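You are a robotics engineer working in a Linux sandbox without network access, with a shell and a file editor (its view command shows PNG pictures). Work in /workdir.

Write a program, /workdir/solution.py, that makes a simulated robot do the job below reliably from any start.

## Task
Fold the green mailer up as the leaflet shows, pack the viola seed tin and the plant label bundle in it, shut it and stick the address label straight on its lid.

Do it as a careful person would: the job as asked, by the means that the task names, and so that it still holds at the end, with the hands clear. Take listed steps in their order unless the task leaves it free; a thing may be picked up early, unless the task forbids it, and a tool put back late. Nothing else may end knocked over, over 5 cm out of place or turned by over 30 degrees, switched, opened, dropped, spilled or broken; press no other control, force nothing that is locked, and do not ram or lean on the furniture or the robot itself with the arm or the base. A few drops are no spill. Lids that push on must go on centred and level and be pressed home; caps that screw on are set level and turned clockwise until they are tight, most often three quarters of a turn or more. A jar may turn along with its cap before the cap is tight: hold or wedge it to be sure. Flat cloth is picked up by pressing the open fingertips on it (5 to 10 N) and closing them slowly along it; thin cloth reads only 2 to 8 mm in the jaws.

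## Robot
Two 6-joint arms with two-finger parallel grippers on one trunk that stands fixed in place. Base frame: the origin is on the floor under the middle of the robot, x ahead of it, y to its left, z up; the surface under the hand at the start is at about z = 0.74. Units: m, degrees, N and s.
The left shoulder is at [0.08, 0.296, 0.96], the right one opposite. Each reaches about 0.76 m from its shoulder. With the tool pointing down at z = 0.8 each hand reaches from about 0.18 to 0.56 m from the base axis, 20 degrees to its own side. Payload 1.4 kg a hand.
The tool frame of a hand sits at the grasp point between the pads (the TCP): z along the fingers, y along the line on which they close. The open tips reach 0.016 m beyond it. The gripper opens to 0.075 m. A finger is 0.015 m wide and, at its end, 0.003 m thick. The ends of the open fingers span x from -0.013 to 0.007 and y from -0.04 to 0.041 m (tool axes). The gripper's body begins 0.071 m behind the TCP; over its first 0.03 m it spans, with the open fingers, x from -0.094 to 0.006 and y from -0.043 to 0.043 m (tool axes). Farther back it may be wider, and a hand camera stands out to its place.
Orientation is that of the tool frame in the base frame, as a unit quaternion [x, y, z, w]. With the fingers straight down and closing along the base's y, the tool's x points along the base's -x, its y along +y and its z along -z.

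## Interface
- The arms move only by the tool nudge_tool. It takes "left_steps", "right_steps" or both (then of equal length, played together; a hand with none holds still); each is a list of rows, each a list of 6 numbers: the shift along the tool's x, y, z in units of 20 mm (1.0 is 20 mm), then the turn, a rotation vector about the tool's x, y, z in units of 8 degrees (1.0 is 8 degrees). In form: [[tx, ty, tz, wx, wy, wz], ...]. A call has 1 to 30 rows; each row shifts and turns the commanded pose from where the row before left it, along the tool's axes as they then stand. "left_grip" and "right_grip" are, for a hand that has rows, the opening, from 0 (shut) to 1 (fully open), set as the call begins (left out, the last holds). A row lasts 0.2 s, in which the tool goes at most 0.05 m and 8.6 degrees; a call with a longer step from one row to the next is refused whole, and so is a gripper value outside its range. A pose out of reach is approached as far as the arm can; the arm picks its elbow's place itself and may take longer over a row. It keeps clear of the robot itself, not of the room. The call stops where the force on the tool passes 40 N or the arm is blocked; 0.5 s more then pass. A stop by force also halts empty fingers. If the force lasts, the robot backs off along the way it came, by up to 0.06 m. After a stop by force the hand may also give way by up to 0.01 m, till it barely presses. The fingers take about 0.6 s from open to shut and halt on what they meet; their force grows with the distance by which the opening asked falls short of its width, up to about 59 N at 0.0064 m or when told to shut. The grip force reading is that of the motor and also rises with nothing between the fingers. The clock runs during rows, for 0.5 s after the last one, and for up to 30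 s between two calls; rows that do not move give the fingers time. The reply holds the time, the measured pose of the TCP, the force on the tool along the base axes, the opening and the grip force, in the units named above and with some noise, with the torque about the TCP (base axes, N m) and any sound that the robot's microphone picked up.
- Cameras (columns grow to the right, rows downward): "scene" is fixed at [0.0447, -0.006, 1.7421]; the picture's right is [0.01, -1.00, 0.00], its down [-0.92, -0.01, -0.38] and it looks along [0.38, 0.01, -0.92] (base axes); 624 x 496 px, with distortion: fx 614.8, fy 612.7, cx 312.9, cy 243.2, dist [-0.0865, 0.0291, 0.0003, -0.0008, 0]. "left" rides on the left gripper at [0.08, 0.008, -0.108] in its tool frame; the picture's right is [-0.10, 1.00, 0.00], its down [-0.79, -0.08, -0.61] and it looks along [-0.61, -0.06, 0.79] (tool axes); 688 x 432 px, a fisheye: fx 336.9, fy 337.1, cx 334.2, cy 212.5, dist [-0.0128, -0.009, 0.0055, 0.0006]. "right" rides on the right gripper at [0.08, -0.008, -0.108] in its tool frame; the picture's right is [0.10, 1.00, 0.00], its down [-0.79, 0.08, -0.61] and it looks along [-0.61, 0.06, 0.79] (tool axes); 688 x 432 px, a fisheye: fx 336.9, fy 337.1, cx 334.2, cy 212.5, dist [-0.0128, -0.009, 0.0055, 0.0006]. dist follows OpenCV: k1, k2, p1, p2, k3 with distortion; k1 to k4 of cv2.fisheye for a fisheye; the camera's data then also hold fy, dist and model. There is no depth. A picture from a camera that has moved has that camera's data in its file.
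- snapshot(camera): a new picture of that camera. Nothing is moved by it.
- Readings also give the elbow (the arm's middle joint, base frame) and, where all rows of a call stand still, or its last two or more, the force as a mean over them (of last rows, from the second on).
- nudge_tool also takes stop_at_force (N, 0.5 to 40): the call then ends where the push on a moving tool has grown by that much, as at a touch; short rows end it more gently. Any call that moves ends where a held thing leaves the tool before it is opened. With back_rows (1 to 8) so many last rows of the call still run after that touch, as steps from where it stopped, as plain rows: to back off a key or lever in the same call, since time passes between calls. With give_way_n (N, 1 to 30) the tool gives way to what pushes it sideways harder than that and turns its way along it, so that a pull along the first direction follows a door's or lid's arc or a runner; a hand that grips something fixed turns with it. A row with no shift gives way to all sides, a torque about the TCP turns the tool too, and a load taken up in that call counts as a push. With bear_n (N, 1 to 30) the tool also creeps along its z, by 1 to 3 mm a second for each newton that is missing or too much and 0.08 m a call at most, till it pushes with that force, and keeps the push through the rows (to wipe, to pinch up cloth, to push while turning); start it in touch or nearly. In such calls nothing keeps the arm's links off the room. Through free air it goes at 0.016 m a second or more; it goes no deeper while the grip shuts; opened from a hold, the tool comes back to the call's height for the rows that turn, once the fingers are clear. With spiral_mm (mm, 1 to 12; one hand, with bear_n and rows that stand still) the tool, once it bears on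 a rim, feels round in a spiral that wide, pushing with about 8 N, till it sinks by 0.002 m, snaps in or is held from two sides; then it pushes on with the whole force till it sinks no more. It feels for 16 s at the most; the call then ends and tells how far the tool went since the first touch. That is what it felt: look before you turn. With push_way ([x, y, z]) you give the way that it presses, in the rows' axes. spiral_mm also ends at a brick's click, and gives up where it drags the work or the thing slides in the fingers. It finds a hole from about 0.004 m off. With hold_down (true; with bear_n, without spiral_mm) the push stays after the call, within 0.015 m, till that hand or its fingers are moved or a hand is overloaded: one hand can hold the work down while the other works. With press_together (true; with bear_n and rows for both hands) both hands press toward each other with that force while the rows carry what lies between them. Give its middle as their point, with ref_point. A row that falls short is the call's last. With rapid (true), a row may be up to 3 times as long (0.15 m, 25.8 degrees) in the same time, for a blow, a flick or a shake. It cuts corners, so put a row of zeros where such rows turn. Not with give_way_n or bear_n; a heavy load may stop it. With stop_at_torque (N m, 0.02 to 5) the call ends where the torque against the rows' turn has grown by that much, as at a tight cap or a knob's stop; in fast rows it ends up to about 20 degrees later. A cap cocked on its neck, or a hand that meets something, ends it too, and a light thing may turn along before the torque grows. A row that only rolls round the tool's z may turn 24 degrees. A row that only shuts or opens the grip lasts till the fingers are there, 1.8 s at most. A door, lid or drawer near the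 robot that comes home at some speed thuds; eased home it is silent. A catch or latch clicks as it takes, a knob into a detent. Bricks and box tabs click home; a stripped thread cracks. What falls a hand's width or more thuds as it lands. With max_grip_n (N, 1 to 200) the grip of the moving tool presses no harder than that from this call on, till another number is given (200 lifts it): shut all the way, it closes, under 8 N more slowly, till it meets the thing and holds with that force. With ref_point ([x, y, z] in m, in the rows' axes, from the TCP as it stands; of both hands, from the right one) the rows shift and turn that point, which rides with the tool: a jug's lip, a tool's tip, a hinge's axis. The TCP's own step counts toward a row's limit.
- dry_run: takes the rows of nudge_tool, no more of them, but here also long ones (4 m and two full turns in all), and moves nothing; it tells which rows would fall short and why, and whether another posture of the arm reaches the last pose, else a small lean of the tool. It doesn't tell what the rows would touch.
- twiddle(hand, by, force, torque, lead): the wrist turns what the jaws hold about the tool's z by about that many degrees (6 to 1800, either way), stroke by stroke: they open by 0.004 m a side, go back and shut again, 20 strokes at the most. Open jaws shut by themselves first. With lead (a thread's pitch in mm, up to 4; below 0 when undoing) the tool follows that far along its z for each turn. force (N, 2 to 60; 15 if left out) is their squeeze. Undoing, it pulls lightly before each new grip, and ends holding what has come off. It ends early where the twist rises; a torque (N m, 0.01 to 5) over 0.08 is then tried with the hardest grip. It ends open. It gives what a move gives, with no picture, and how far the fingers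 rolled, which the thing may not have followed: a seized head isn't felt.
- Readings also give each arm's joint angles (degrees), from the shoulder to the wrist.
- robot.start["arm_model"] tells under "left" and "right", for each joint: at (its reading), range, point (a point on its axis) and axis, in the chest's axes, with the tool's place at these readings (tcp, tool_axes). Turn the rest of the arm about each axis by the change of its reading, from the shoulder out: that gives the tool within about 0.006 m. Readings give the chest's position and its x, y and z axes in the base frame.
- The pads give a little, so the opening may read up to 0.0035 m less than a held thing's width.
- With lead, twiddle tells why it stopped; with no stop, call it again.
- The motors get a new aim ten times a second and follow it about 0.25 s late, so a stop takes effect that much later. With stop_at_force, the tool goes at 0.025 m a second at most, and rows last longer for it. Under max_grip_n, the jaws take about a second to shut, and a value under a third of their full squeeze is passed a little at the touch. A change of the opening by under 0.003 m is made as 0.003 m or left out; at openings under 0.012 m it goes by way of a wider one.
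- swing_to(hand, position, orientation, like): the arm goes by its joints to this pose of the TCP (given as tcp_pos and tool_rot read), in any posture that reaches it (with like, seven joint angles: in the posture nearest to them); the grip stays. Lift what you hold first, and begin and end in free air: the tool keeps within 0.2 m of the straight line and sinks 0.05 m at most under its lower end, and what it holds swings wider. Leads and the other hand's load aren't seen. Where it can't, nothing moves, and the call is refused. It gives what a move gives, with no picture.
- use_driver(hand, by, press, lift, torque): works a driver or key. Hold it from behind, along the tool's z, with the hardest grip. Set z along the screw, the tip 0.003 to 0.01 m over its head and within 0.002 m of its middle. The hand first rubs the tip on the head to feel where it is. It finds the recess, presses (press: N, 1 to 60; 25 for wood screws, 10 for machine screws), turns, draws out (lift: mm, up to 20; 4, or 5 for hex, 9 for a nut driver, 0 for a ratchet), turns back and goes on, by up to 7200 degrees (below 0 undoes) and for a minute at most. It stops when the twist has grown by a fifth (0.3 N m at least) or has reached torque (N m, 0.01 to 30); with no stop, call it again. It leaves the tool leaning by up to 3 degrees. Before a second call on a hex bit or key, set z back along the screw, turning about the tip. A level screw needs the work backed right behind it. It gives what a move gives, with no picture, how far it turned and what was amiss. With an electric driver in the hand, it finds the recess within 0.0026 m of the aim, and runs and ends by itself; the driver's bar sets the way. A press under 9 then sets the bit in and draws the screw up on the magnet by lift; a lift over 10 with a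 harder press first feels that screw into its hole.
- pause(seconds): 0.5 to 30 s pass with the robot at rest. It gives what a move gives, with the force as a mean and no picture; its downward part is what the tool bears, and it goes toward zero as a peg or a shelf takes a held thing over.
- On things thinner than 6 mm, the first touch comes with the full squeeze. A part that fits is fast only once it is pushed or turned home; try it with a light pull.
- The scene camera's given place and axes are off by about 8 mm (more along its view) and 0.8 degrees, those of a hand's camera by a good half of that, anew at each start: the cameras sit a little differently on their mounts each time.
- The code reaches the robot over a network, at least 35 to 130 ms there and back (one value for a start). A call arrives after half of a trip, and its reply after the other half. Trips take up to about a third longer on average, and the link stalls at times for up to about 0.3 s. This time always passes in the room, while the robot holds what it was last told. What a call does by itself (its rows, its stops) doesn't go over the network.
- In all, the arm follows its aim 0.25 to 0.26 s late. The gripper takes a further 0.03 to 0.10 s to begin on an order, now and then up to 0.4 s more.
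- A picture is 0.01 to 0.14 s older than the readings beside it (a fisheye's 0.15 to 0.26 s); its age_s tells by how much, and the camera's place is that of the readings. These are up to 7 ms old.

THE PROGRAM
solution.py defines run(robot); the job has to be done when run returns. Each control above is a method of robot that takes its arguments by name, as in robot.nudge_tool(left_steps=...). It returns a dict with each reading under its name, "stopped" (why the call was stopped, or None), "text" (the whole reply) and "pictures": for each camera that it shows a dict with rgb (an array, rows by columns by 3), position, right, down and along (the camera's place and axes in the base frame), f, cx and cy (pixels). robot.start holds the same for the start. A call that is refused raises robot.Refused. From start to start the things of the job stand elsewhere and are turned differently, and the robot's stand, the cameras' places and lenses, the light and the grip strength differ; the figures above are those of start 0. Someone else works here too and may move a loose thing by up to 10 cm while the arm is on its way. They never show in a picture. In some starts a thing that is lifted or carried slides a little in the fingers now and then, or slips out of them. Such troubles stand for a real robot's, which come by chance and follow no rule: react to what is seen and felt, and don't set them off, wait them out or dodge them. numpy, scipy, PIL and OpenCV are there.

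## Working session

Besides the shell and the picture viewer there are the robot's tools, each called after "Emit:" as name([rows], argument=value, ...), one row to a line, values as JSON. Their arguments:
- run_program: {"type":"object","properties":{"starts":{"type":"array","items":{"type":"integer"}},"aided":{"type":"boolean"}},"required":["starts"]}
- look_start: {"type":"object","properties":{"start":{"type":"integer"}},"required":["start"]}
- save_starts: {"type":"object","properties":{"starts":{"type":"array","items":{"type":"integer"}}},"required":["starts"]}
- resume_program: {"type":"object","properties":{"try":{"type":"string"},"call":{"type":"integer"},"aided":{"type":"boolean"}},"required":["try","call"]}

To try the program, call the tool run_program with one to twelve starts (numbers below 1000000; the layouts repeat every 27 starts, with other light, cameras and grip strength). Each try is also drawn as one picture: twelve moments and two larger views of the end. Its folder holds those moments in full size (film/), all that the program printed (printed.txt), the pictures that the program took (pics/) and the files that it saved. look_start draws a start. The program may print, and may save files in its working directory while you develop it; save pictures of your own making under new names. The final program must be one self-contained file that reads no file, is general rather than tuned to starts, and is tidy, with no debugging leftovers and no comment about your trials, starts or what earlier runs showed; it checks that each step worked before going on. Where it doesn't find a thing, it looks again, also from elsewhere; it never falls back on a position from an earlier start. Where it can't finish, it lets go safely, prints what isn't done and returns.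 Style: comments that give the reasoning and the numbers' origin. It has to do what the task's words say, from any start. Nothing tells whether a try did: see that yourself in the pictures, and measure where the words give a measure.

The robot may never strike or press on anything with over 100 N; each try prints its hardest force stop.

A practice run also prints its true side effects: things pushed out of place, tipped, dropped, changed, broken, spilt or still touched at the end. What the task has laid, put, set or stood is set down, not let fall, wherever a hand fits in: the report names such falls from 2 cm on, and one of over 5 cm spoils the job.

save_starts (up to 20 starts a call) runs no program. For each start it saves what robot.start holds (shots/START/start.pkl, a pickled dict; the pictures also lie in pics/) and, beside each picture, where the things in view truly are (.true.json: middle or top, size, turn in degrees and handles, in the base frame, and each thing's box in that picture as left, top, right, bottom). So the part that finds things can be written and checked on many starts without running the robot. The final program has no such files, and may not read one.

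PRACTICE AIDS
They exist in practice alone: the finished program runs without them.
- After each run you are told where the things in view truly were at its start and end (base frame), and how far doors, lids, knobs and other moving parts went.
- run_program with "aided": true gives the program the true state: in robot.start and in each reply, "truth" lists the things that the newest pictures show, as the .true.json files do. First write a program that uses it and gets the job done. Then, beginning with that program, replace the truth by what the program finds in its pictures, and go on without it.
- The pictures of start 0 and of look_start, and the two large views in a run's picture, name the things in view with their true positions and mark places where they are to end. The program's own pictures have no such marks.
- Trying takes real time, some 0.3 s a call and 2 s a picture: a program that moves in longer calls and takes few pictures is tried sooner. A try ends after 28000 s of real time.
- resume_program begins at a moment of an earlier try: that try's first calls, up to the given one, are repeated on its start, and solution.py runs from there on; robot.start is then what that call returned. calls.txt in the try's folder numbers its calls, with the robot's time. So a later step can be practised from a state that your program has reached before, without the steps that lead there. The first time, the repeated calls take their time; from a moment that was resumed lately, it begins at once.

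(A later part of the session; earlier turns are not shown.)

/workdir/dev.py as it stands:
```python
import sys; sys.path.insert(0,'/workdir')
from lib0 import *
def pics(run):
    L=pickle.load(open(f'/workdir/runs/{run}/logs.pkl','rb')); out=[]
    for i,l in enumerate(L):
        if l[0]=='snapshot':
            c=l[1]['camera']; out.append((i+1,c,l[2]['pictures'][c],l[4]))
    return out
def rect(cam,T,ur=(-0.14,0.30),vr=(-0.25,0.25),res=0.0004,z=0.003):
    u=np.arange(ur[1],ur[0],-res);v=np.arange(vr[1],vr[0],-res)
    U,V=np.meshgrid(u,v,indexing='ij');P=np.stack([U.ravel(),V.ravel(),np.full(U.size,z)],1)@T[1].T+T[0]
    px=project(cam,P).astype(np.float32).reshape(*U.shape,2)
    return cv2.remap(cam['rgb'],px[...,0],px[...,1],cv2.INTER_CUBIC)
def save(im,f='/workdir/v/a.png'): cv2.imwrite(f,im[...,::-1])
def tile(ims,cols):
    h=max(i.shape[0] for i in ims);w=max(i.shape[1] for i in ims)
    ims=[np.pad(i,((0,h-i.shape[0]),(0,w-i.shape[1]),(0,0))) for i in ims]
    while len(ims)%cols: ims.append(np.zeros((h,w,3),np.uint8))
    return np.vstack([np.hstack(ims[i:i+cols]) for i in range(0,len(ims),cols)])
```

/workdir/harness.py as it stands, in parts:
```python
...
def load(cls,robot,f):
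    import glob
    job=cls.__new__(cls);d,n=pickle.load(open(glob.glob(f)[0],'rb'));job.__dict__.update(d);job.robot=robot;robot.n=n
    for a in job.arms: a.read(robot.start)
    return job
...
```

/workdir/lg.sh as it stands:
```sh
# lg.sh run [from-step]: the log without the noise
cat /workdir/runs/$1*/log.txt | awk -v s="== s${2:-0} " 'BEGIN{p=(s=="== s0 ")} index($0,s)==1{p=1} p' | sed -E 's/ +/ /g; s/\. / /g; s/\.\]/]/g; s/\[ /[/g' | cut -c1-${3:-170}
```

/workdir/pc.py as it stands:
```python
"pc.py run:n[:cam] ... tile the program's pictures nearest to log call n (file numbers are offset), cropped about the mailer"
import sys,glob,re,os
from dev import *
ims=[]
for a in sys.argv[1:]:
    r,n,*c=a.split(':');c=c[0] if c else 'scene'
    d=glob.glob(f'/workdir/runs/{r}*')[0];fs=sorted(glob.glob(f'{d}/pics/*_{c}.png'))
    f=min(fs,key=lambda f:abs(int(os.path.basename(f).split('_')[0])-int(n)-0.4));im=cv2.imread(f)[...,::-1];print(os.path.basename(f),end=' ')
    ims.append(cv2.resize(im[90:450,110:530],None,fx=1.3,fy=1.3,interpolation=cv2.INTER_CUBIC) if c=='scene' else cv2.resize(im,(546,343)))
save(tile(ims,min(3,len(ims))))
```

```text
truly, at the end (base frame, m): green mailer middle [0.244, 0.044, 0.741], turned -83.0 degrees; viola seed tin middle [0.441, 0.274, 0.748], turned -28.0 degrees; green mailer inside top [0.248, 0.044, 0.743], turned -83.0 degrees; plant label bundle middle [0.472, 0.398, 0.748], turned -174.0 degrees; address label middle [0.403, -0.346, 0.815], turned -64.0 degrees; green mailer left inner wall middle [0.22, 0.233, 0.741], turned to 0.0 degrees (shut 90.0, open 0.0); green mailer left wall top middle [0.224, 0.2, 0.741], turned to 0.0 degrees (shut 90.0, open 0.0); label feeder middle [0.439, -0.328, 0.777], turned -64.0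 degrees; green mailer left back ear middle [0.312, 0.167, 0.741], turned to 0.0 degrees (shut 90.0, open 0.0); green mailer left outer wall middle [0.229, 0.167, 0.741], turned to -0.0 degrees (shut 90.0, open 0.0); green mailer right inner wall middle [0.268, -0.146, 0.741], turned to 0.0 degrees (shut 90.0, open 0.0); green mailer left lid wing middle [0.396, 0.168, 0.741], turned to 0.0 degrees (shut 90.0, open 0.0); green mailer left front ear middle [0.148, 0.146, 0.741], turned to -0.0 degrees (shut 90.0, open 0.0); green mailer right wall top middle [0.264, -0.113, 0.741], turned to 0.0 degrees (shut 90.0, open 0.0); cover card middle [0.308, 0.585, 0.751], turned -89.0 degrees; pink blotter middle [0.223, 0.585, 0.751], turned -91.0 degrees
truly, parts that move: green mailer right outer wall turns from 90 (shut) to 0 (open) degrees: -0 at the start, -0 to -0 on the way, -0 at the end; green mailer right wall top turns from 90 (shut) to 0 (open) degrees: 0 at the start, 0 to 0 on the way, 0 at the end; green mailer left back ear turns from 90 (shut) to 0 (open) degrees: 0 at the start, 0 to 0 on the way, 0 at the end; green mailer right back ear turns from 90 (shut) to 0 (open) degrees: 0 at the start, 0 to 0 on the way, 0 at the end; green mailer left lid wing turns from 90 (shut) to 0 (open) degrees: 0 at the start, 0 to 0 on the way, 0 at the end; green mailer right inner wall turns from 90 (shut) to 0 (open) degrees: 0 at the start, 0 to 0 on the way, 0 at the end; green mailer right front ear turns from 90 (shut) to 0 (open) degrees: -0 at the start, -0 to -0 on the way, -0 at the end; green mailer left wall top turns from 90 (shut) to 0 (open) degrees: 0 at the start, 0 to 0 on the way, 0 at the end

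start 17: the program ran to its end; ended at 1450 s after 762 calls; force stops 0; side effects: none; picture: runs/104_start17/film.png
truly, at the start (base frame, m): green mailer middle [0.328, 0.018, 0.741], turned -81.0 degrees; viola seed tin middle [0.374, 0.387, 0.748], turned 14.0 degrees; green mailer inside top [0.332, 0.019, 0.743], turned -81.0 degrees; plant label bundle middle [0.445, 0.254, 0.748], turned 43.0 degrees; address label middle [0.491, -0.346, 0.815], turned -94.0 degrees; green mailer right outer wall middle [0.347, -0.104, 0.741], turned to -0.0 degrees (shut 90.0, open 0.0); green mailer right wall top middle [0.352, -0.138, 0.741], turned to 0.0 degrees (shut 90.0, open 0.0); green mailer right front ear middle [0.263, -0.106, 0.741], turned to -0.0 degrees (shut 90.0, open 0.0); green mailer left inner wall middle [0.299, 0.207, 0.741], turned to 0.0 degrees (shut 90.0, open 0.0); green mailer right inner wall middle [0.357, -0.171, 0.741], turned to 0.0 degrees (shut 90.0, open 0.0); green mailer left wall top middle [0.304, 0.174, 0.741], turned to 0.0 degrees (shut 90.0, open 0.0); green mailer right back ear middle [0.427, -0.082, 0.741], turned to 0.0 degrees (shut 90.0, open 0.0); green mailer left back ear middle [0.393, 0.143, 0.741], turned to 0.0 degrees (shut 90.0, open 0.0); green mailer left outer wall middle [0.309, 0.141, 0.741], turned to -0.0 degrees (shut 90.0, open 0.0); green mailer front wall middle [0.245, 0.006, 0.741], turned to 0.0 degrees (shut 90.0, open 0.0); green mailer left lid wing middle [0.477, 0.146, 0.741], turned to 0.0 degrees (shut 90.0, open 0.0)
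truly, at the end (base frame, m): address label middle [0.48, -0.142, 0.74], turned -79.0 degrees; green mailer left wall top middle [0.463, 0.128, 0.803], turned to 75.5 degrees (shut 90.0, open 0.0); green mailer left outer wall middle [0.463, 0.131, 0.772], turned to 89.7 degrees (shut 90.0, open 0.0); green mailer left inner wall middle [0.463, 0.124, 0.774], turned to 103.6 degrees (shut 90.0, open 0.0); green mailer front wall middle [0.403, 0.041, 0.772], turned to 89.3 degrees (shut 90.0, open 0.0); green mailer tuck flap middle [0.406, 0.041, 0.771], turned to 88.3 degrees (shut 90.0, open 0.0); green mailer lid middle [0.457, 0.038, 0.8], turned to 91.3 degrees (shut 90.0, open 0.0); green mailer back wall middle [0.509, 0.034, 0.772], turned to 91.1 degrees (shut 90.0, open 0.0); cover card middle [0.358, 0.535, 0.751], turned -89.0 degrees; batten rest middle [0.405, 0.535, 0.744], turned -90.0 degrees; blue blotter middle [0.443, 0.535, 0.751], turned -89.0 degrees; green mailer right lid wing middle [0.452, -0.043, 0.778], turned to 92.3 degrees (shut 90.0, open 0.0); green mailer right wall top middle [0.45, -0.052, 0.802], turned to 90.9 degrees (shut 90.0, open 0.0); pink blotter middle [0.273, 0.535, 0.751], turned -91.0 degrees; label feeder middle [0.531, -0.349, 0.777], turned -94.0 degrees; green mailer right inner wall middle [0.45, -0.049, 0.772], turned to 88.4 degrees (shut 90.0, open 0.0)
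truly, parts that move: green mailer right outer wall turns from 90 (shut) to 0 (open) degrees: -0 at the start, -5 to 90.4 on the way, 89.5 at the end; green mailer right wall top turns from 90 (shut) to 0 (open) degrees: 0 at the start, 0 to 99.2 on the way, 90.9 at the end; green mailer right front ear turns from 90 (shut) to 0 (open) degrees: -0 at the start, -33.3 to 157.7 on the way, 89.5 at the end; green mailer left inner wall turns from 90 (shut) to 0 (open) degrees: 0 at the start, -0.1 to 110.4 on the way, 103.6 at the end; green mailer right inner wall turns from 90 (shut) to 0 (open) degrees: 0 at the start, -0.1 to 107.5 on the way, 88.4 at the end; green mailer left wall top turns from 90 (shut) to 0 (open) degrees: 0 at the start, 0 to 82 on the way, 75.5 at the end; green mailer right back ear turns from 90 (shut) to 0 (open) degrees: 0 at the start, -28.2 to 164.5 on the way, 89.5 at the end; green mailer left back ear turns from 90 (shut) to 0 (open) degrees: 0 at the start, -28.2 to 169.5 on the way, 89.5 at the end
285 While trying to fold one side wall: the right jaws shut on 28.9 mm.
585 While trying to shut the lid: the crease lid is at 63 degrees.
647 While trying to stick on the label: the address label could not be made out from close by.
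711 While trying to stick on the label: the address label could not be made out from close by.
762 While trying to stick on the label: the address label could not be made out from close by.
```

```bash
cd /workdir; for s in 13 15 16; do cat runs/104_start$s/log.txt | tail -3; tail -5 runs/104_start$s/printed.txt; tail -2 runs/104_start$s/calls.txt | cut -c1-200; ls runs/104_start$s; done; for s in 2 7 8; do sh lg.sh 104_start$s 10 | head -34; done
```

```text
  ! 57 right hand out of reach, approached as far as the arm can: row 1 (row 1: the arm would meet the other arm; short by 0.006 m and 5.
== s1 lift the back wall call 60 clock 74.3
   plan [360. 183.  -5.] Rj2=19
59 74.3 s nudge_tool
60 74.4 s snapshot
calls.txt
film
film.png
log.txt
pics
printed.txt
s1.ck
solution.py
== s1 lift the back wall call 59 clock 73.1
   plan [368. 145. -21.] Rroom=22
58 73.1 s nudge_tool
59 73.2 s snapshot
calls.txt
film
film.png
log.txt
pics
printed.txt
s1.ck
solution.py
== s1 lift the back wall call 59 clock 72.9
   plan [238.  49.   9.] Lchest=24
58 72.9 s nudge_tool
59 73.0 s snapshot
calls.txt
film
film.png
log.txt
pics
printed.txt
s1.ck
solution.py
== s10 fold the tuck flap call 442 clock 809.1
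 plan [384 -30 19] Lj5=4
 plan -> [400 0 0]
447 pinched fw=89 | d [-2 1] 0 R[-14 89 31][1 -1 1]g8.8
455 LOOK [398 0 0] fw=92 rlw=-8
459 pinched rlw=-10 | d [-3 2] 0 R[-14 88 31][1 -1 1]g8.8
462 LOOK [398 2 0] 
466 pinched l=4 tf=12 | d [1 1] -2 L[44 54 196][-2 -1 -1]g2.7 R[-17 88 26][-2 -3 -4]g8.9
468 top l=-5 llw=-21 riw=86 rwt=95 tf=120 | d [-9 -0] -5 L[17 56 166][-20 1 27]g5.0 R[-23 87 23][-8 -4 -7]g9.9
478 LOOK [390 2 -2] l=-1 tf=80 llw=-5 rwt=82 riw=98 ERR tf=80(72)
== s11 fold the left wing call 478 clock 885.1
482 pinched fw=89 riw=87 rwt=93 | d [-2 0] 0 R[-15 90 29][0 1 -1]g8.9
485 LOOK [389 1 -2] fw=92 rwt=82 riw=98
488 wing l=-7 fw=89 llw=167 riw=87 rwt=93 tf=72 | d [-2 2] 0 L[49 47 121][10 0 6]g0.0 R[-19 88 25][-4 0 -5]g9.0
496 LOOK [389 3 -3] fw=92 l=-2 tf=79 llw=103 rwt=82 riw=98 ERR tf=79(70)
== s12 fold the right wing call 496 clock 928.9
500 pinched fw=89 llw=88 rwt=92 | d [-1 -2] 0 L[-13 89 31][2 -1 1]g8.8
503 LOOK [390 -1 -3] fw=92 bw=91 llw=101 rwt=82 ERR llw=101(88)
506 wing rlw=161 l=-8 fw=89 llw=88 riw=88 rwt=92 tf=70 | d [-1 1] 0 L[-16 95 29][1 2 -1]g8.8 R[49 49 124][12 2 8]g0.0
514 LOOK [390 1 -3] fw=92 l=-2 tf=80 llw=93 rlw=96 rwt=82 riw=98 ERR tf=80(70)
== s13 shut the lid call 514 clock 972.7
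 plan [390 1 -3] Rj2=2
517 press l=6 llw=88 riw=88 rwt=92 tf=125 | d [-1 0] 0 R[32 10 143][-9 5 -18]g40.0
519 43 l=20 fw=89 | d [-6 -0] 1 R[-1 7 127][12 3 3]g40.1
 ! 520 stopped in row 4 (right hand): the held thing left the tool; the commanded pose is now the measured one
522 fork l=29 tf=140 | d [-12 1] 0 R[-9 6 120][8 2 6]g26.7
524 60 l=48 | d [-12 1] 0 R[-24 6 102][1 1 5]g26.8
526 in l=72 tf=136 | d [-11 1] 0 R[-36 6 75][-5 1 -1]g26.9
531 LOOK [382 3 -4] l=35 tf=85 llw=94 rwt=82 riw=98
531 TROUBLE While trying to shut the lid: the crease lid is at 35 degrees.
549 LOOK [382 3 -4] llw=107 ERR llw=107(89)
552 press l=63 llw=89 riw=88 rwt=92 | d [2 2] -1 L[-27 10 95][-14 5 -24]g39.9
554 43 l=54 | d [3 2] -1 L[-26 9 106][-6 4 -10]g39.9
556 fork l=60 tf=95 | d [3 2] -1 L[-29 9 102][-9 4 -9]g26.3
== s10 fold the tuck flap call 450 clock 860.6
 plan [420 -46 20] Lj5=4
 plan -> [400 0 0]
455 pinched | d [1 1] 0 L[-16 90 30][-1 0 0]g8.7
463 LOOK [393 3 0] 
467 pinched | d [-0 3] 0 R[-13 91 30][2 2 0]g8.7
470 LOOK [394 3 0] 
474 pinched tf=13 l=4 | d [3 3] -2 L[41 53 198][-4 -2 1]g2.9 R[-16 90 26][0 1 -4]g8.9
476 top riw=86 rwt=95 tf=119 l=-4 llw=-16 | d [-5 2] -5 L[13 55 165][-23 0 26]g4.7 R[-22 88 23][-6 -1 -7]g10.1
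486 LOOK [386 2 -2] l=1 tf=71 llw=1 rwt=82 riw=98
== s11 fold the left wing call 486 clock 940.6
490 pinched riw=87 rwt=93 | d [-0 2] 0 R[-15 92 29][0 3 -1]g8.9
493 LOOK [386 1 -2] rwt=82 riw=98 POSE [-0.5 -3.6 -0.1]
496 wing riw=87 rwt=93 l=-5 llw=165 | d [1 4] 0 L[46 46 121][8 0 6]g0.0 R[-18 90 24][-4 2 -6]g8.9
504 LOOK [386 2 -2] l=0 llw=101 rwt=82 riw=98 POSE [-0.7 -3.5 -0.1]
== s12 fold the right wing call 504 clock 984.6
508 pinched rwt=92 llw=87 | d [1 1] 0 L[-14 88 31][1 -1 1]g8.7
511 LOOK [387 0 -2] llw=101 rwt=82 ERR llw=101(87)
514 wing rlw=166 rwt=92 l=-6 llw=87 | d [0 1] 0 L[-18 90 28][-2 -1 -2]g8.9 R[47 49 122][9 3 7]g0.0
522 LOOK [384 2 -2] l=1 llw=92 rlw=100 rwt=82
== s13 shut the lid call 522 clock 1029.4
 plan [384 2 -2] Rj2=5
 plan -> [370 -30 0]
527 pinched riw=88 rlw=89 rwt=93 llw=87 | d [1 1] 0 R[-15 93 30][0 3 0]g8.9
535 LOOK [368 -36 0] tf=75 llw=91 rlw=93 rwt=82 riw=98
538 press riw=88 rlw=88 rwt=92 tf=120 l=7 llw=87 | d [2 2] 0 R[30 10 143][-9 6 -17]g39.9
540 43 bw=91 tf=116 l=23 | d [0 3] 0 R[-3 9 127][10 5 3]g40.5
 ! 541 stopped in row 4 (right hand): the held thing left the tool; the commanded pose is now the measured one
543 fork tf=132 l=34 | d [-4 3] -1 R[-12 8 118][5 4 5]g26.8
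545 60 tf=128 l=55 | d [-4 3] -1 R[-29 10 97][-5 5 0]g26.8
547 in tf=122 l=75 | d [-1 6] -1 R[-37 7 72][-6 3 -4]g27.0
552 LOOK [362 -34 -2] l=38 tf=80 llw=93 rlw=93 rwt=82 riw=98
552 TROUBLE While trying to shut the lid: the crease lid is at 38 degrees.
570 LOOK [362 -35 -2] rlw=108 ERR rlw=108(89)
== s10 fold the tuck flap call 454 clock 878.1
 plan [401 -57 25] Lj5=4
 plan -> [400 0 4]
459 pinched liw=100 rwt=85 fw=89 riw=94 | d [-3 -2] -1 L[-14 89 31][1 -1 1]g8.8
467 LOOK [397 0 3] rwt=82 riw=98
471 pinched rwt=85 riw=95 | d [-1 2] 0 R[-12 87 33][3 -2 3]g8.9
474 LOOK [397 3 3] fw=92 rwt=82 riw=98
478 pinched l=12 rwt=86 tf=12 fw=89 riw=95 | d [4 -1] -2 L[24 54 196][-2 -1 1]g3.3 R[-12 90 31][4 -3 1]g9.1
480 top l=-2 tf=118 rwt=95 riw=86 | d [2 -5] -7 L[6 55 162][-20 0 26]g7.6 R[-19 91 22][-4 -1 -8]g10.0
490 LOOK [393 -3 -2] l=5 tf=72 rwt=82 riw=98 ERR tf=72(66)
== s11 fold the left wing call 490 clock 959.8
 plan [393 -3 -2] Lmotor=16
 plan -> [380 0 8]
495 pinched rwt=94 riw=87 | d [-2 2] 0 R[-12 88 33][3 -2 3]g8.9
503 LOOK [374 -5 7] rwt=82 riw=98 ERR tf=71(59)
507 pinched rwt=93 riw=88 | d [-2 2] 0 R[-12 88 34][3 -1 4]g8.9
510 LOOK [373 -3 8] tf=69 rwt=82 riw=98
513 wing llw=165 tf=59 riw=88 rwt=93 l=-3 | d [-1 -0] 0 L[45 44 124][11 -3 10]g0.0 R[-15 91 31][1 0 1]g9.0
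521 LOOK [375 -4 7] l=2 llw=101 rwt=82 riw=98
== s12 fold the right wing call 521 clock 1023.1
 plan [375 -4 7] Lchest=4 Rj2=3 Rj3=6
 plan -> [390 0 -4]
526 pinched rwt=92 riw=88 | d [-1 3] 0 R[-13 87 34][2 -2 4]g8.9
534 LOOK [387 -1 -4] rwt=82 riw=98
538 pinched llw=88 rwt=91 | d [-0 -6] -1 L[-12 85 32][3 -4 2]g8.8
541 LOOK [387 -6 -5] fw=92 tf=63 llw=100 rwt=82 ERR llw=100(88)
544 wing llw=88 tf=59 rwt=91 fw=90 rlw=167 l=-3 | d [-2 -1] 0 L[-17 91 28][-1 -3 -2]g8.9 R[45 47 124][11 0 10]g0.0
552 LOOK [388 -6 -5] bw=90 l=1 llw=92 rlw=99 rwt=82
== s13 shut the lid call 552 clock 1086.8
 plan [388 -6 -5] Rj2=4 Rj3=3
 plan -> [370 30 4]
557 pinched llw=88 rwt=91 rlw=87 riw=90 | d [-1 -0] 0 R[-14 90 31][1 0 1]g8.9
565 LOOK [368 22 4] fw=92 llw=91 rlw=97 rwt=82 riw=98 ERR rlw=97(87)
568 press llw=88 tf=119 rwt=90 rlw=87 l=13 | d [-1 0] 0 L[23 4 143][-11 0 -15]g39.9
```

```bash
cd /workdir && for d in runs/103_start* runs/104_start{2,7,8,9,10,11,12,14,17}; do echo "# $d"; awk '/^== s13/{p=1} /TROUBLE|== s14/{if(p) exit} p' $d/log.txt | grep -E " (press|43|fork|60|in) |LOOK" | sed -E 's/ +/ /g; s/\. / /g; s/\.\]/]/g; s/\[ /[/g; s/ (llw|rlw|riw|rwt|liw|lwt|fw|bw)=[0-9-]+(\([0-9]+\))?//g' | cut -c1-90 | tail -6 | awk '{printf "%s\n",$0}'; done
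```

```text
# runs/103_start0
 ! 539 stopped in row 4 (left hand): the held thing left the tool; the commanded pose is n
541 fork l=50 | d [4 -0] -1 L[-20 7 110][-6 3 -4]g27.0
543 60 l=60 | d [4 -0] -1 L[-27 7 97][-4 2 -1]g26.9
545 in l=75 tf=110 | d [8 -1] 0 L[-32 6 75][-2 1 -2]g26.9
550 LOOK [401 18 4] l=73 tf=116 ERR tf=116(102)
558 LOOK [402 18 4] l=89 tf=110 ERR tf=110(88)
# runs/103_start1
575 fork l=47 | d [2 -3] 0 L[-21 7 112][-5 3 -2]g28.8
 ! 576 stopped in row 4 (left hand): the held thing left the tool; the commanded pose is n
578 60 l=60 | d [3 -3] 0 L[-30 7 95][-5 2 -2]g28.1
580 in tf=108 l=77 | d [5 -4] 0 L[-35 6 71][-4 1 -5]g28.1
585 LOOK [400 34 1] l=74 tf=122 POSE [-0.4 3.5 0.2] ERR tf=122(100)
593 LOOK [400 34 1] l=89 POSE [0 3.8 0 ]
# runs/103_start3
658 43 l=26 tf=113 | d [0 -0] 0 R[-5 6 128][8 1 4]g40.2
660 fork l=47 tf=115 | d [3 0] 0 R[-19 6 114][-3 2 0]g26.5
662 60 l=60 tf=112 | d [2 0] 0 R[-29 7 97][-4 2 0]g26.5
664 in l=79 tf=104 | d [5 0] 0 R[-36 6 70][-5 1 -6]g26.1
669 LOOK [379 -30 -6] l=71 tf=113 ERR tf=113(102)
677 LOOK [378 -31 -6]
# runs/103_start4
521 43 l=27 | d [1 -0] 0 L[-5 4 126][7 0 2]g40.3
523 fork l=46 | d [3 -0] 0 L[-18 5 113][-2 1 -1]g29.3
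525 60 l=59 | d [3 -0] 0 L[-27 5 97][-3 1 -1]g28.9
527 in tf=106 l=77 | d [8 0] 1 L[-32 4 71][-2 -1 -6]g28.9
532 LOOK [386 34 5] l=72 tf=113 ERR tf=113(101)
540 LOOK [386 34 5] tf=101 ERR tf=101(88)
# runs/103_start5
516 43 l=27 | d [-0 -1] 0 R[-5 8 125][7 4 1]g40.5
 ! 517 stopped in row 4 (right hand): the held thing left the tool; the commanded pose is 
519 fork l=47 | d [2 -2] 0 R[-19 9 112][-3 5 -2]g27.5
521 60 l=60 tf=113 | d [2 -1] 0 R[-29 10 95][-4 5 -3]g27.5
523 in l=78 tf=105 | d [5 -1] 0 R[-35 9 69][-4 4 -7]g27.5
528 LOOK [384 5 -3] l=58 tf=113 ERR tf=113(104)
# runs/103_start6
530 43 l=24 | d [0 -1] 0 R[-3 6 128][10 2 4]g40.5
532 fork l=48 tf=110 | d [4 -0] 0 R[-21 7 112][-5 3 -1]g27.6
534 60 l=62 tf=106 | d [3 -0] 0 R[-31 8 94][-6 3 -4]g27.6
536 in l=78 tf=99 | d [7 0] -1 R[-35 7 71][-5 2 -5]g27.4
541 LOOK [398 -45 0] tf=124 ERR tf=124(100)
549 LOOK [398 -45 0] l=88 tf=111 ERR tf=111(88)
# runs/104_start2
519 43 l=20 | d [-6 -0] 1 R[-1 7 127][12 3 3]g40.1
 ! 520 stopped in row 4 (right hand): the held thing left the tool; the commanded pose is 
522 fork l=29 tf=140 | d [-12 1] 0 R[-9 6 120][8 2 6]g26.7
524 60 l=48 | d [-12 1] 0 R[-24 6 102][1 1 5]g26.8
526 in l=72 tf=136 | d [-11 1] 0 R[-36 6 75][-5 1 -1]g26.9
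531 LOOK [382 3 -4] l=35 tf=85
# runs/104_start7
540 43 tf=116 l=23 | d [0 3] 0 R[-3 9 127][10 5 3]g40.5
 ! 541 stopped in row 4 (right hand): the held thing left the tool; the commanded pose is 
543 fork tf=132 l=34 | d [-4 3] -1 R[-12 8 118][5 4 5]g26.8
545 60 tf=128 l=55 | d [-4 3] -1 R[-29 10 97][-5 5 0]g26.8
547 in tf=122 l=75 | d [-1 6] -1 R[-37 7 72][-6 3 -4]g27.0
552 LOOK [362 -34 -2] l=38 tf=80
# runs/104_start8
570 43 tf=116 l=24 | d [-1 -0] 0 L[-3 4 128][9 0 4]g40.4
 ! 571 stopped in row 5 (left hand): the held thing left the tool; the commanded pose is n
573 fork tf=130 l=37 | d [-4 -0] 1 L[-12 5 118][4 0 4]g26.9
575 60 tf=125 l=55 | d [-4 -0] 1 L[-27 5 99][-2 1 2]g26.9
577 in l=76 tf=119 | d [-1 -1] 0 L[-35 5 73][-4 0 -4]g27.1
582 LOOK [366 22 5] l=38 tf=80 ERR
# runs/104_start9
589 43 tf=120 l=20 | d [-3 3] 0 L[-1 5 131][12 1 7]g40.6
 ! 590 stopped in row 4 (left hand): the held thing left the tool; the commanded pose is n
592 fork tf=132 l=35 | d [-6 2] 1 L[-14 5 120][3 0 7]g27.1
594 60 tf=127 l=57 | d [-6 2] 1 L[-31 6 99][-6 1 2]g27.1
596 in tf=122 l=78 | d [-2 1] 1 L[-38 4 72][-7 -1 -3]g27.4
601 LOOK [375 30 7] l=39 tf=81
# runs/104_start10
 ! 681 stopped in row 4 (right hand): the held thing left the tool; the commanded pose is 
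683 fork l=46 | d [3 -0] 0 R[-17 7 113][-3 2 -1]g27.9
685 60 l=58 | d [3 -0] 0 R[-27 7 98][-4 2 0]g27.8
687 in tf=105 l=76 | d [4 -0] 0 R[-35 7 73][-5 2 -5]g27.8
692 LOOK [396 -41 0] l=73 tf=123 ERR tf=123(101)
700 LOOK [396 -42 1] l=89 tf=92
# runs/104_start11
526 43 tf=111 l=30 | d [2 1] 0 L[-7 6 125][7 2 2]g40.2
528 fork tf=115 l=48 | d [3 1] 0 L[-20 7 111][-2 2 -2]g28.6
530 60 tf=112 l=62 | d [2 1] 0 L[-29 7 94][-3 2 -3]g28.6
532 in tf=105 l=78 | d [5 0] 1 L[-35 6 71][-3 1 -4]g28.4
537 LOOK [388 12 -1] l=72 tf=120 ERR tf=120(101)
545 LOOK [388 12 -1] tf=101 ERR tf=101(88)
# runs/104_start12
514 43 l=18 | d [-3 1] 1 L[4 2 129][15 -2 4]g40.6
 ! 515 stopped in row 3 (left hand): the held thing left the tool; the commanded pose is n
517 fork tf=135 l=29 | d [-7 -0] 1 L[-6 1 122][8 -3 7]g28.0
519 60 tf=130 l=49 | d [-7 -0] 1 L[-24 2 104][-1 -3 5]g28.0
521 in tf=123 l=74 | d [-5 -0] 1 L[-36 2 74][-7 -3 -3]g28.0
526 LOOK [373 44 2] l=37 tf=82
# runs/104_start14
533 43 l=24 tf=116 | d [-1 -0] 0 L[-3 8 126][12 3 4]g40.3
 ! 534 stopped in row 3 (left hand): the held thing left the tool; the commanded pose is n
536 fork l=39 tf=129 | d [-5 -1] 1 L[-15 8 115][2 3 2]g27.1
538 60 l=56 tf=125 | d [-5 -1] 1 L[-29 8 97][-3 3 1]g27.1
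540 in l=77 tf=120 | d [-3 -1] 1 L[-38 8 69][-6 3 -5]g27.4
545 LOOK [386 18 -2] l=40 tf=78 ERR
# runs/104_start17
573 43 l=25 | d [0 -0] 0 L[-3 5 129][9 1 5]g40.3
 ! 574 stopped in row 4 (left hand): the held thing left the tool; the commanded pose is n
576 fork l=38 tf=126 | d [-1 -0] 1 L[-13 5 119][3 1 5]g27.4
578 60 l=57 tf=120 | d [-1 -1] 1 L[-29 6 98][-5 2 1]g27.4
580 in l=76 tf=114 | d [2 -2] 1 L[-35 5 73][-5 0 -4]g27.4
585 LOOK [377 28 6] l=63 ERR tf=114(104)
```

```bash
cd /workdir && free -m; cat /sys/fs/cgroup/memory.max /sys/fs/cgroup/memory.events 2>/dev/null; sh lg.sh 104_start17 14 | head -20; echo; sh lg.sh 104_start17 6 | head -32; echo; sh lg.sh 104_start10 4 | head -42; echo;  sh lg.sh 104_start9 4 | head -20
```

```text
               total        used        free      shared  buff/cache   available
Mem:            3984         353        2873          13         996        3631
Swap:              0           0           0
== s14 stick on the label call 627 clock 1221.0
647 TROUBLE While trying to stick on the label: the address label could not be made out from close by.
665 LOOK [385 15 6] fw=92 llw=90 rlw=90
 plan [385 15 6] card=7
 plan -> [400 60 0]
670 pinched riw=88 l=91 rwt=91 lwt=76 liw=104 fw=89 | d [47 -29] 0 L[12 64 62][27 -26 32]g8.5
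678 LOOK [445 27 0] fw=92 lwt=82 rwt=82 liw=98 riw=98
 plan [445 27 0] card=7
 plan -> [410 60 0]
683 pinched riw=88 rwt=91 lwt=76 liw=104 fw=89 | d [41 -24] -4 L[14 71 64][29 -18 34]g8.5
691 LOOK [451 36 -3] lwt=82 rwt=82 liw=98 riw=98
 plan [451 36 -3] card=5
711 TROUBLE While trying to stick on the label: the address label could not be made out from close by.
729 LOOK [451 36 -3] fw=92
 plan [451 36 -3] card=5
 plan -> [410 60 0]
734 pinched riw=88 rwt=91 lwt=76 liw=104 fw=89 | d [41 -21] -4 L[17 74 65][32 -16 35]g8.5
742 LOOK [454 42 -4] fw=92 lwt=82 rwt=82 liw=98 riw=98
 plan [454 42 -4] card=2
762 TROUBLE While trying to stick on the label: the address label could not be made out from close by.

== s6 fold one side wall call 242 clock 543.8
 plan [402 -24 6] Lchest=5
 plan -> [430 -45 -12]
249 LOOK [434 -42 -9] bw=71 lfe=100 lbe=104
253 LOOK [436 -43 -9] 
255 seat lfe=94 fw=93 | d [1 0] 1 L[8 33 5][1 -2 2]g40.7 R[-61 65 44][-5 3 -3]g0.0
260 pinched rlw=9 tf=0 fw=87 | d [2 1] 1 L[8 33 5][1 -2 2]g40.7 R[83 101 112][0 -1 -2]g2.2
262 seat bw=90 rlw=-9 l=6 | d [2 1] 1 L[8 33 5][1 -2 2]g40.7 R[53 101 115][2 0 -3]g2.2
267 LOOK [439 -44 -8] bw=84 lfe=98 rfe=97 rlw=-0
274 edge9 rfe=94 lfe=94 | d [-1 0] 0 L[6 28 6][1 -6 3]g41.1 R[5 183 14][-3 -1 0]g75.1
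277 prised riw=17 | d [-1 1] 0 L[7 32 6][3 -2 3]g40.7 R[2 122 84][-6 -10 -6]g74.7
280 LOOK [439 -45 -8] fw=91 lfe=98 rfe=98 rbe=104 rwt=3 riw=14 ERR rbe=104(98)
285 pinched riw=18 rfe=94 rbe=98 lfe=94 fw=87 | d [-1 1] 0 L[7 33 6][3 -2 3]g40.7 R[-2 192 24][-2 0 -2]g28.9
285 TROUBLE While trying to fold one side wall: the right jaws shut on 28.9 mm.
305 LOOK [440 -39 -8] lfe=87 rwt=8 riw=13
309 LOOK [441 -38 -8] fw=84 bw=79
313 pinched rwt=3 llw=4 | d [-1 -1] 0 L[70 102 115][3 0 -2]g2.2 R[7 36 5][0 2 2]g40.0
315 seat bw=88 llw=-10 | d [-1 -2] 0 L[54 101 116][3 0 -2]g2.2 R[8 36 5][0 2 2]g40.0
320 LOOK [441 -38 -8] bw=82 llw=-5 row=1 rwt=7
326 edge7 | d [-1 -2] 0 L[6 182 15][-2 -2 1]g75.1 R[6 34 6][0 -1 3]g40.3
329 prised lwt=2 liw=16 | d [-1 -2] 0 L[1 121 85][-8 -12 -5]g74.7 R[8 36 6][2 1 3]g40.0
332 LOOK [441 -37 -8] fw=87 lwt=8 liw=8 ERR liw=8(16)
336 pinched rwt=3 liw=26 fw=84 | d [-1 -2] 0 L[-3 191 27][-3 -1 1]g2.2 R[9 36 6][2 1 3]g40.0
338 top lwt=2 liw=7 low=86 | d [-0 -2] 0 L[-1 92 107][-1 -1 -1]g2.2 R[9 36 6][2 1 3]g40.0
343 LOOK [443 -37 -8] low=42 lwt=8 rwt=7
348 LOOK [445 -37 -8] lfe=90
351 arc riw=18 rwt=3 lwt=73 lfe=106 liw=43 low=92 | d [-1 -1] 0 L[2 94 48][-2 5 -2]g50.3 R[-1 130 9][1 0 6]g39.6
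354 down lwt=82 lfe=95 lbe=95 liw=65 | d [-1 -1] 0 L[5 75 26][5 -2 8]g36.3 R[-1 130 8][2 0 5]g39.6
356 squeezed lwt=70 lfe=90 lbe=90 liw=110 | d [-1 -1] 0 L[6 91 26][6 1 11]g8.5 R[-1 131 8][2 0 5]g39.6
359 10 lwt=78 liw=102 | d [-1 -1] 0 L[5 90 21][5 0 7]g9.2 R[0 131 8][2 0 5]g39.6
 ! 360 heard: click, click
361 16 | d [-1 -1] 0 L[4 90 19][4 0 5]g9.2 R[0 131 8][2 0 5]g39.6

== s4 fold the right ears call 181 clock 360.1
185 LOOK [430 -27 -8] rfe=-12
 ! 187 the right forearm leant on something, up to 4 N
188 front_ear fw=76 rfe=140 | d [-1 0] 0 L[6 38 7][-1 5 4]g41.3 R[-34 66 31][2 3 2]g0.0
196 LOOK [430 -26 -7] rfe=88
199 back_ear rbe=73 low=2 rlw=11 rfe=85 bw=88 | d [21 15] 13 L[15 48 7][8 16 4]g41.5 R[65 85 30][19 27 1]g0.0
 ! 201 stopped in row 4 (left hand): the force on the tool passed its limit at 40 N (the readings are from after the stop); the commanded
208 LOOK [456 -14 6] bw=84 rfe=88 rbe=44 rlw=1 low=-1
208 TROUBLE While trying to fold the right ears: the crease back_ear_r is at 44 degrees.
227 LOOK [457 -12 6] lwt=3
 plan [457 -12 6] Rroom=3
231 LOOK [458 -13 6] rwt=3
234 back_ear rbe=70 low=3 rlw=12 rfe=85 bw=88 | d [17 14] 11 L[13 45 8][6 11 5]g41.5 R[58 89 27][15 31 -1]g0.0
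242 LOOK [476 2 18] fw=73 bw=85 rfe=89 rbe=45 rlw=0 low=-1
242 TROUBLE While trying to fold the right ears: the crease back_ear_r is at 45 degrees.
261 LOOK [477 4 17] rfe=86 riw=-3
 plan [477 4 17] Rj2=6 Rj3=9 Rroom=9
 plan -> [410 0 0]
268 LOOK [429 -1 7] bw=92 l=-8 tf=7 lbe=-15 llw=-7 row=3 POSE [-3.1 0.9 -1.5]
272 LOOK [433 -2 8] bw=88 l=3 llw=-4 rlw=-2 row=-1 ERR l=3(9)
275 back_ear lbe=-10 rbe=68 low=3 rlw=10 | d [16 12] 10 L[11 45 8][6 11 5]g41.3 R[60 92 27][16 34 -1]g0.0
283 LOOK [449 12 19] l=9 tf=2 rfe=89 rbe=43 rlw=-1 low=-1
283 TROUBLE While trying to fold the right ears: the crease back_ear_r is at 43 degrees.
302 LOOK [450 14 19] rfe=86
 plan [450 14 19] Rj3=5 Rroom=5
 plan -> [400 0 0]
309 LOOK [423 -3 9] bw=84
313 LOOK [424 -4 8] 
316 back_ear rbe=71 low=3 rlw=14 | d [16 13] 11 L[12 46 8][5 12 5]g41.1 R[60 88 26][16 30 -2]g0.0
 ! 318 stopped in row 4 (left hand): the force on the tool passed its limit at 40 N (the readings are from after the stop); the commanded
325 LOOK [441 11 20] rbe=43 rlw=6 low=-1
325 TROUBLE While trying to fold the right ears: the crease back_ear_r is at 43 degrees.
344 LOOK [441 13 20] 
 plan [441 13 20] Rj3=4 Rroom=2
 plan -> [400 0 4]
351 LOOK [417 -3 10] bw=88 l=1 tf=5 lbe=-13 rbe=46
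355 LOOK [418 -4 11] bw=84 l=9 tf=2 rbe=43
358 back_ear lbe=-9 rbe=143 rlw=20 bw=65 | d [3 3] 3 L[9 37 8][2 3 5]g40.6 R[52 62 34][8 3 6]g0.0
366 LOOK [421 -1 13] rfe=89 rbe=89
== s5 fold the left ears call 368 clock 849.7
372 LOOK [424 1 13] 
375 front_ear rbe=86 lfe=161 fw=70 lwt=1 rfe=85 | d [-2 -1] 0 L[-46 61 32][-6 -2 0]g0.0 R[4 32 6][-1 -2 3]g41.1

== s4 fold the right ears call 179 clock 351.9
 plan [400 -60 -11] Rroom=4
 plan -> [390 0 -4]
186 LOOK [398 -4 -4] 
190 LOOK [399 -5 -4] POSE [0.7 -3.5 -0.1]
193 front_ear fw=71 rfe=152 | d [-1 4] 0 L[4 33 6][-3 -1 3]g40.6 R[-40 60 31][-4 -3 2]g0.0
201 LOOK [398 -5 -4] rfe=91
 ! 203 stopped in row 16 (left hand): the force on the tool passed its limit at 40 N (the readings are from after the stop); the commande
205 back_ear rbe=91 | d [14 27] 8 L[11 38 5][4 5 2]g40.6 R[56 62 38][11 4 9]g0.0
213 LOOK [414 19 3] rbe=52
213 TROUBLE While trying to fold the right ears: the crease back_ear_r is at 52 degrees.
232 LOOK [414 20 3] rfe=94
236 LOOK [415 18 3] 
239 back_ear l=-2 rbe=170 rlw=-2 | d [0 4] 0 L[2 34 5][-4 -2 2]g40.6 R[51 59 35][6 0 6]g0.0
247 LOOK [415 19 3] rbe=110 rlw=2 ERR rbe=110(102)
== s5 fold the left ears call 249 clock 539.9
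253 LOOK [417 21 3] bw=78 tf=-0 ERR rbe=110(102)
256 front_ear fw=68 rbe=102 lfe=157 | d [1 1] 0 L[-45 62 32][-4 -1 0]g0.0 R[6 35 6][0 0 3]g40.6
264 LOOK [417 21 3] lfe=103 rfe=91 rbe=110 ERR lfe=103(95) rbe=110(102)
267 back_ear rbe=102 lbe=163 llw=-1 lfe=95 bw=64 | d [1 1] 0 L[57 58 37][11 0 8]g0.0 R[6 34 6][0 0 3]g40.6
```

```bash
cd /workdir && python3 pc.py 104_start10:234 104_start10:275 104_start10:358 104_start17:285 104_start17:305 104_start17:635; cat cl.py; python3 - <<'E'
import pickle,numpy as np
L=pickle.load(open('runs/104_start17/logs.pkl','rb'));old=None
for name,k,r,n in L:
    for t in r.get('truth',[]):
        if t['name'] in('address label','label feeder') and name=='snapshot':
            c=np.round(np.array(t['centre'])*1000)
            if t['name']=='address label' and (old is None or abs(c-old).max()>2): print(n,t['name'],c,t['yaw']);old=c
E
```

```text
232_scene.png 269_scene.png 354_scene.png 287_scene.png 306_scene.png 635_scene.png "cl.py run [limit]: clearance of arm parts from the lid and wings as last seen, at the end of each call"
from carve import *
from geo2 import handpts,pdist
def parts(arm):
    F=frames(arm,arm.q);tcp,tool=arm.true_pose(arm.q)
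    out={k:np.c_[P[:,:3]@tool.T+tcp,P[:,3]] for k,P in handpts(max(arm.gap,0)).items() if k!='tip'}
    o,R=F['wrist'];out['motor']=np.array([[*(o+R@[x,0,0]),29] for x in(-30,-50,-68)])
    out['link4']=np.array([[*(o+R@[x,0,z]),33] for x,z in((0,-74),(-20,-45),(0,0))])
    o,R=F['fore'];out['fore']=np.array([[*(o+R@[0,0,z]),36] for z in(0,-40,-80)])
    return out
if __name__=='__main__':
  lim=float(os.environ.get('LIM',6))
  for run in sys.argv[1:]:
    d=glob.glob(f'runs/{run}*')[0];job,_=pickle.load(open(sorted(glob.glob(d+'/s*.ck'))[0],'rb'));L=pickle.load(open(d+'/logs.pkl','rb'))
    K={l['n']:Mailer(*l['got']) for l in pickle.load(open(d+'/looks.pkl','rb'))};m=None
    steps={int(l.split()[-3]):l.split()[1] for l in open(d+'/log.txt') if l.startswith('==')};st=None;rows={}
    for name,k,r,n in L:
        m=K.get(n,m)
        if name=='nudge_tool' and m and m.angles['back']>60 and st not in('s1','s2','s10','s11','s12','s13','s14'):
            for arm in job['arms']:
                if arm.name+'_steps' not in k: continue
                arm.read(r)
                for part,P in parts(arm).items():
                    for nm in('lid','tuck','wing','wing_r'):
                        if part=='finger' and 'wing' in nm: continue
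                        i=NAMES.index(nm);c=(pdist((P[:,:3]-m.shifts[i])@m.turns[i],PANELS[nm].outline)-P[:,3]).min()
                        key=(st,arm.name[0],part,nm)
                        if c<lim and c<rows.get(key,(99,))[0]: rows[key]=(round(c),n,m.pose.round().astype(int).tolist(),round(m.angles[nm]),round(m.angles['back']+m.angles['lid']))
        st=steps.get(n,st)
    for k,v in rows.items(): print(run[-10:],*k,*v)
3 address label [ 491. -346.  815.] -94.0
300 address label [ 464. -164. 1021.] -26.0
303 address label [ 477. -321.  901.] -100.0
308 address label [ 489. -125.  888.] 86.0
315 address label [ 469. -126.  889.] 95.0
336 address label [ 468. -129.  888.] 97.0
347 address label [ 454. -235.  881.] 101.0
356 address label [ 455. -238.  880.] 104.0
367 address label [ 492. -315.  907.] -27.0
368 address label [ 485. -323.  910.] -23.0
374 address label [ 466. -385.  891.] -26.0
380 address label [ 439. -243.  892.] -18.0
381 address label [ 435. -254.  894.] -29.0
382 address label [ 432. -259.  896.] -35.0
386 address label [ 442. -234.  893.] -9.0
389 address label [ 438. -244.  892.] -18.0
392 address label [ 535. -154.  913.] -18.0
395 address label [ 439. -222.  900.] -13.0
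400 address label [ 446. -271.  784.] -34.0
402 address label [ 464. -112.  920.] -12.0
406 address label [ 414. -264.  922.] -54.0
407 address label [ 411. -265.  924.] -58.0
410 address label [ 457. -150.  836.] -13.0
413 address label [ 442. -114.  838.] -87.0
415 address label [ 434. -111.  836.] -67.0
425 address label [ 441. -127.  781.] -66.0
461 address label [ 486. -142.  740.] -79.0
494 address label [ 480. -142.  740.] -79.0
```

View /workdir/v/a.png

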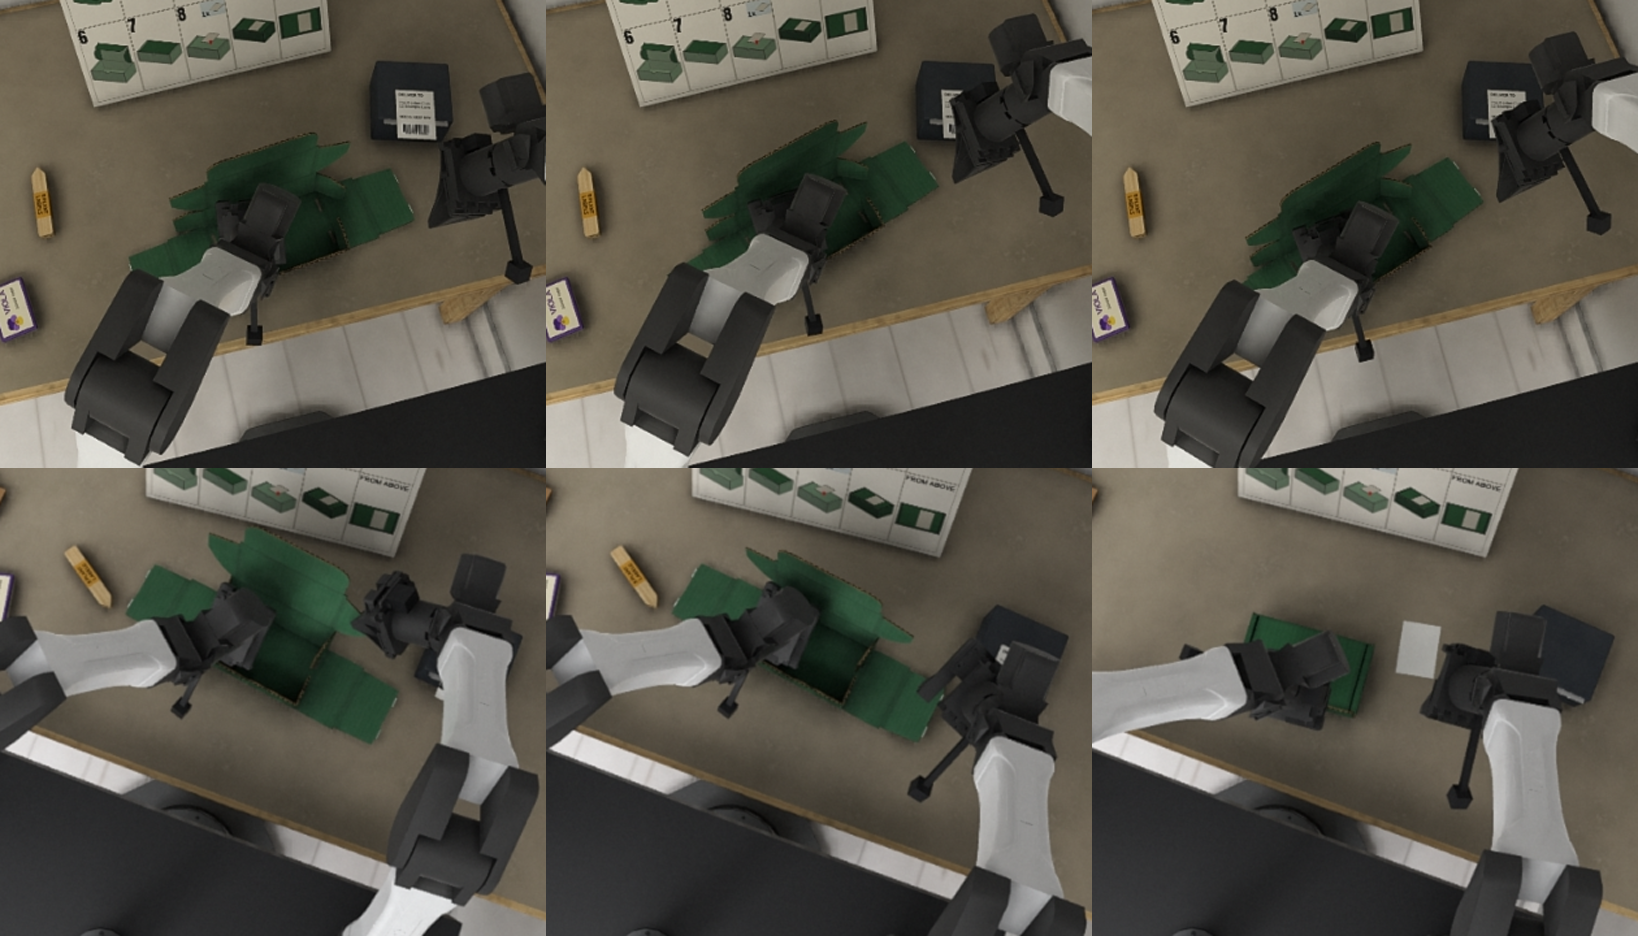

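```bash
cd /workdir && cat > pc.py <<'E'
"pc.py run:n[:cam] ... tile the program's pictures of log call n (or the last before), cropped about the mailer"
import sys,glob,re,os,pickle
from dev import *
ims=[]
for a in sys.argv[1:]:
    r,n,*c=a.split(':');c=c[0] if c else 'scene'
    d=glob.glob(f'/workdir/runs/{r}*')[0];fs=sorted(glob.glob(f'{d}/pics/*_{c}.png'),key=lambda f:int(os.path.basename(f).split('_')[0]))
    ns=[m for name,k,_,m in pickle.load(open(d+'/logs.pkl','rb')) if name=='snapshot' and k['camera']==c]
    fs=fs[-len(ns):];i=max(i for i,m in enumerate(ns) if m<=int(n));im=cv2.imread(fs[i])[...,::-1];print(ns[i],os.path.basename(fs[i]),end='; ')
    ims.append(cv2.resize(im[90:450,110:530],None,fx=1.3,fy=1.3,interpolation=cv2.INTER_CUBIC) if c=='scene' else cv2.resize(im,(546,343)))
save(tile(ims,min(3,len(ims))))
E
ls runs/104_start10/pics | grep -c scene; grep -c snapshot runs/104_start10/calls.txt; ls runs/104_start10/pics | wc -l; python3 pc.py 104_start10:234 104_start10:275 104_start10:358 104_start17:274 104_start17:285 104_start17:300
```

```text
290
275
556
234 261_scene.png; 275 304_scene.png; 358 388_scene.png; 274 301_scene.png; 285 312_scene.png; 285 312_scene.png; 
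```

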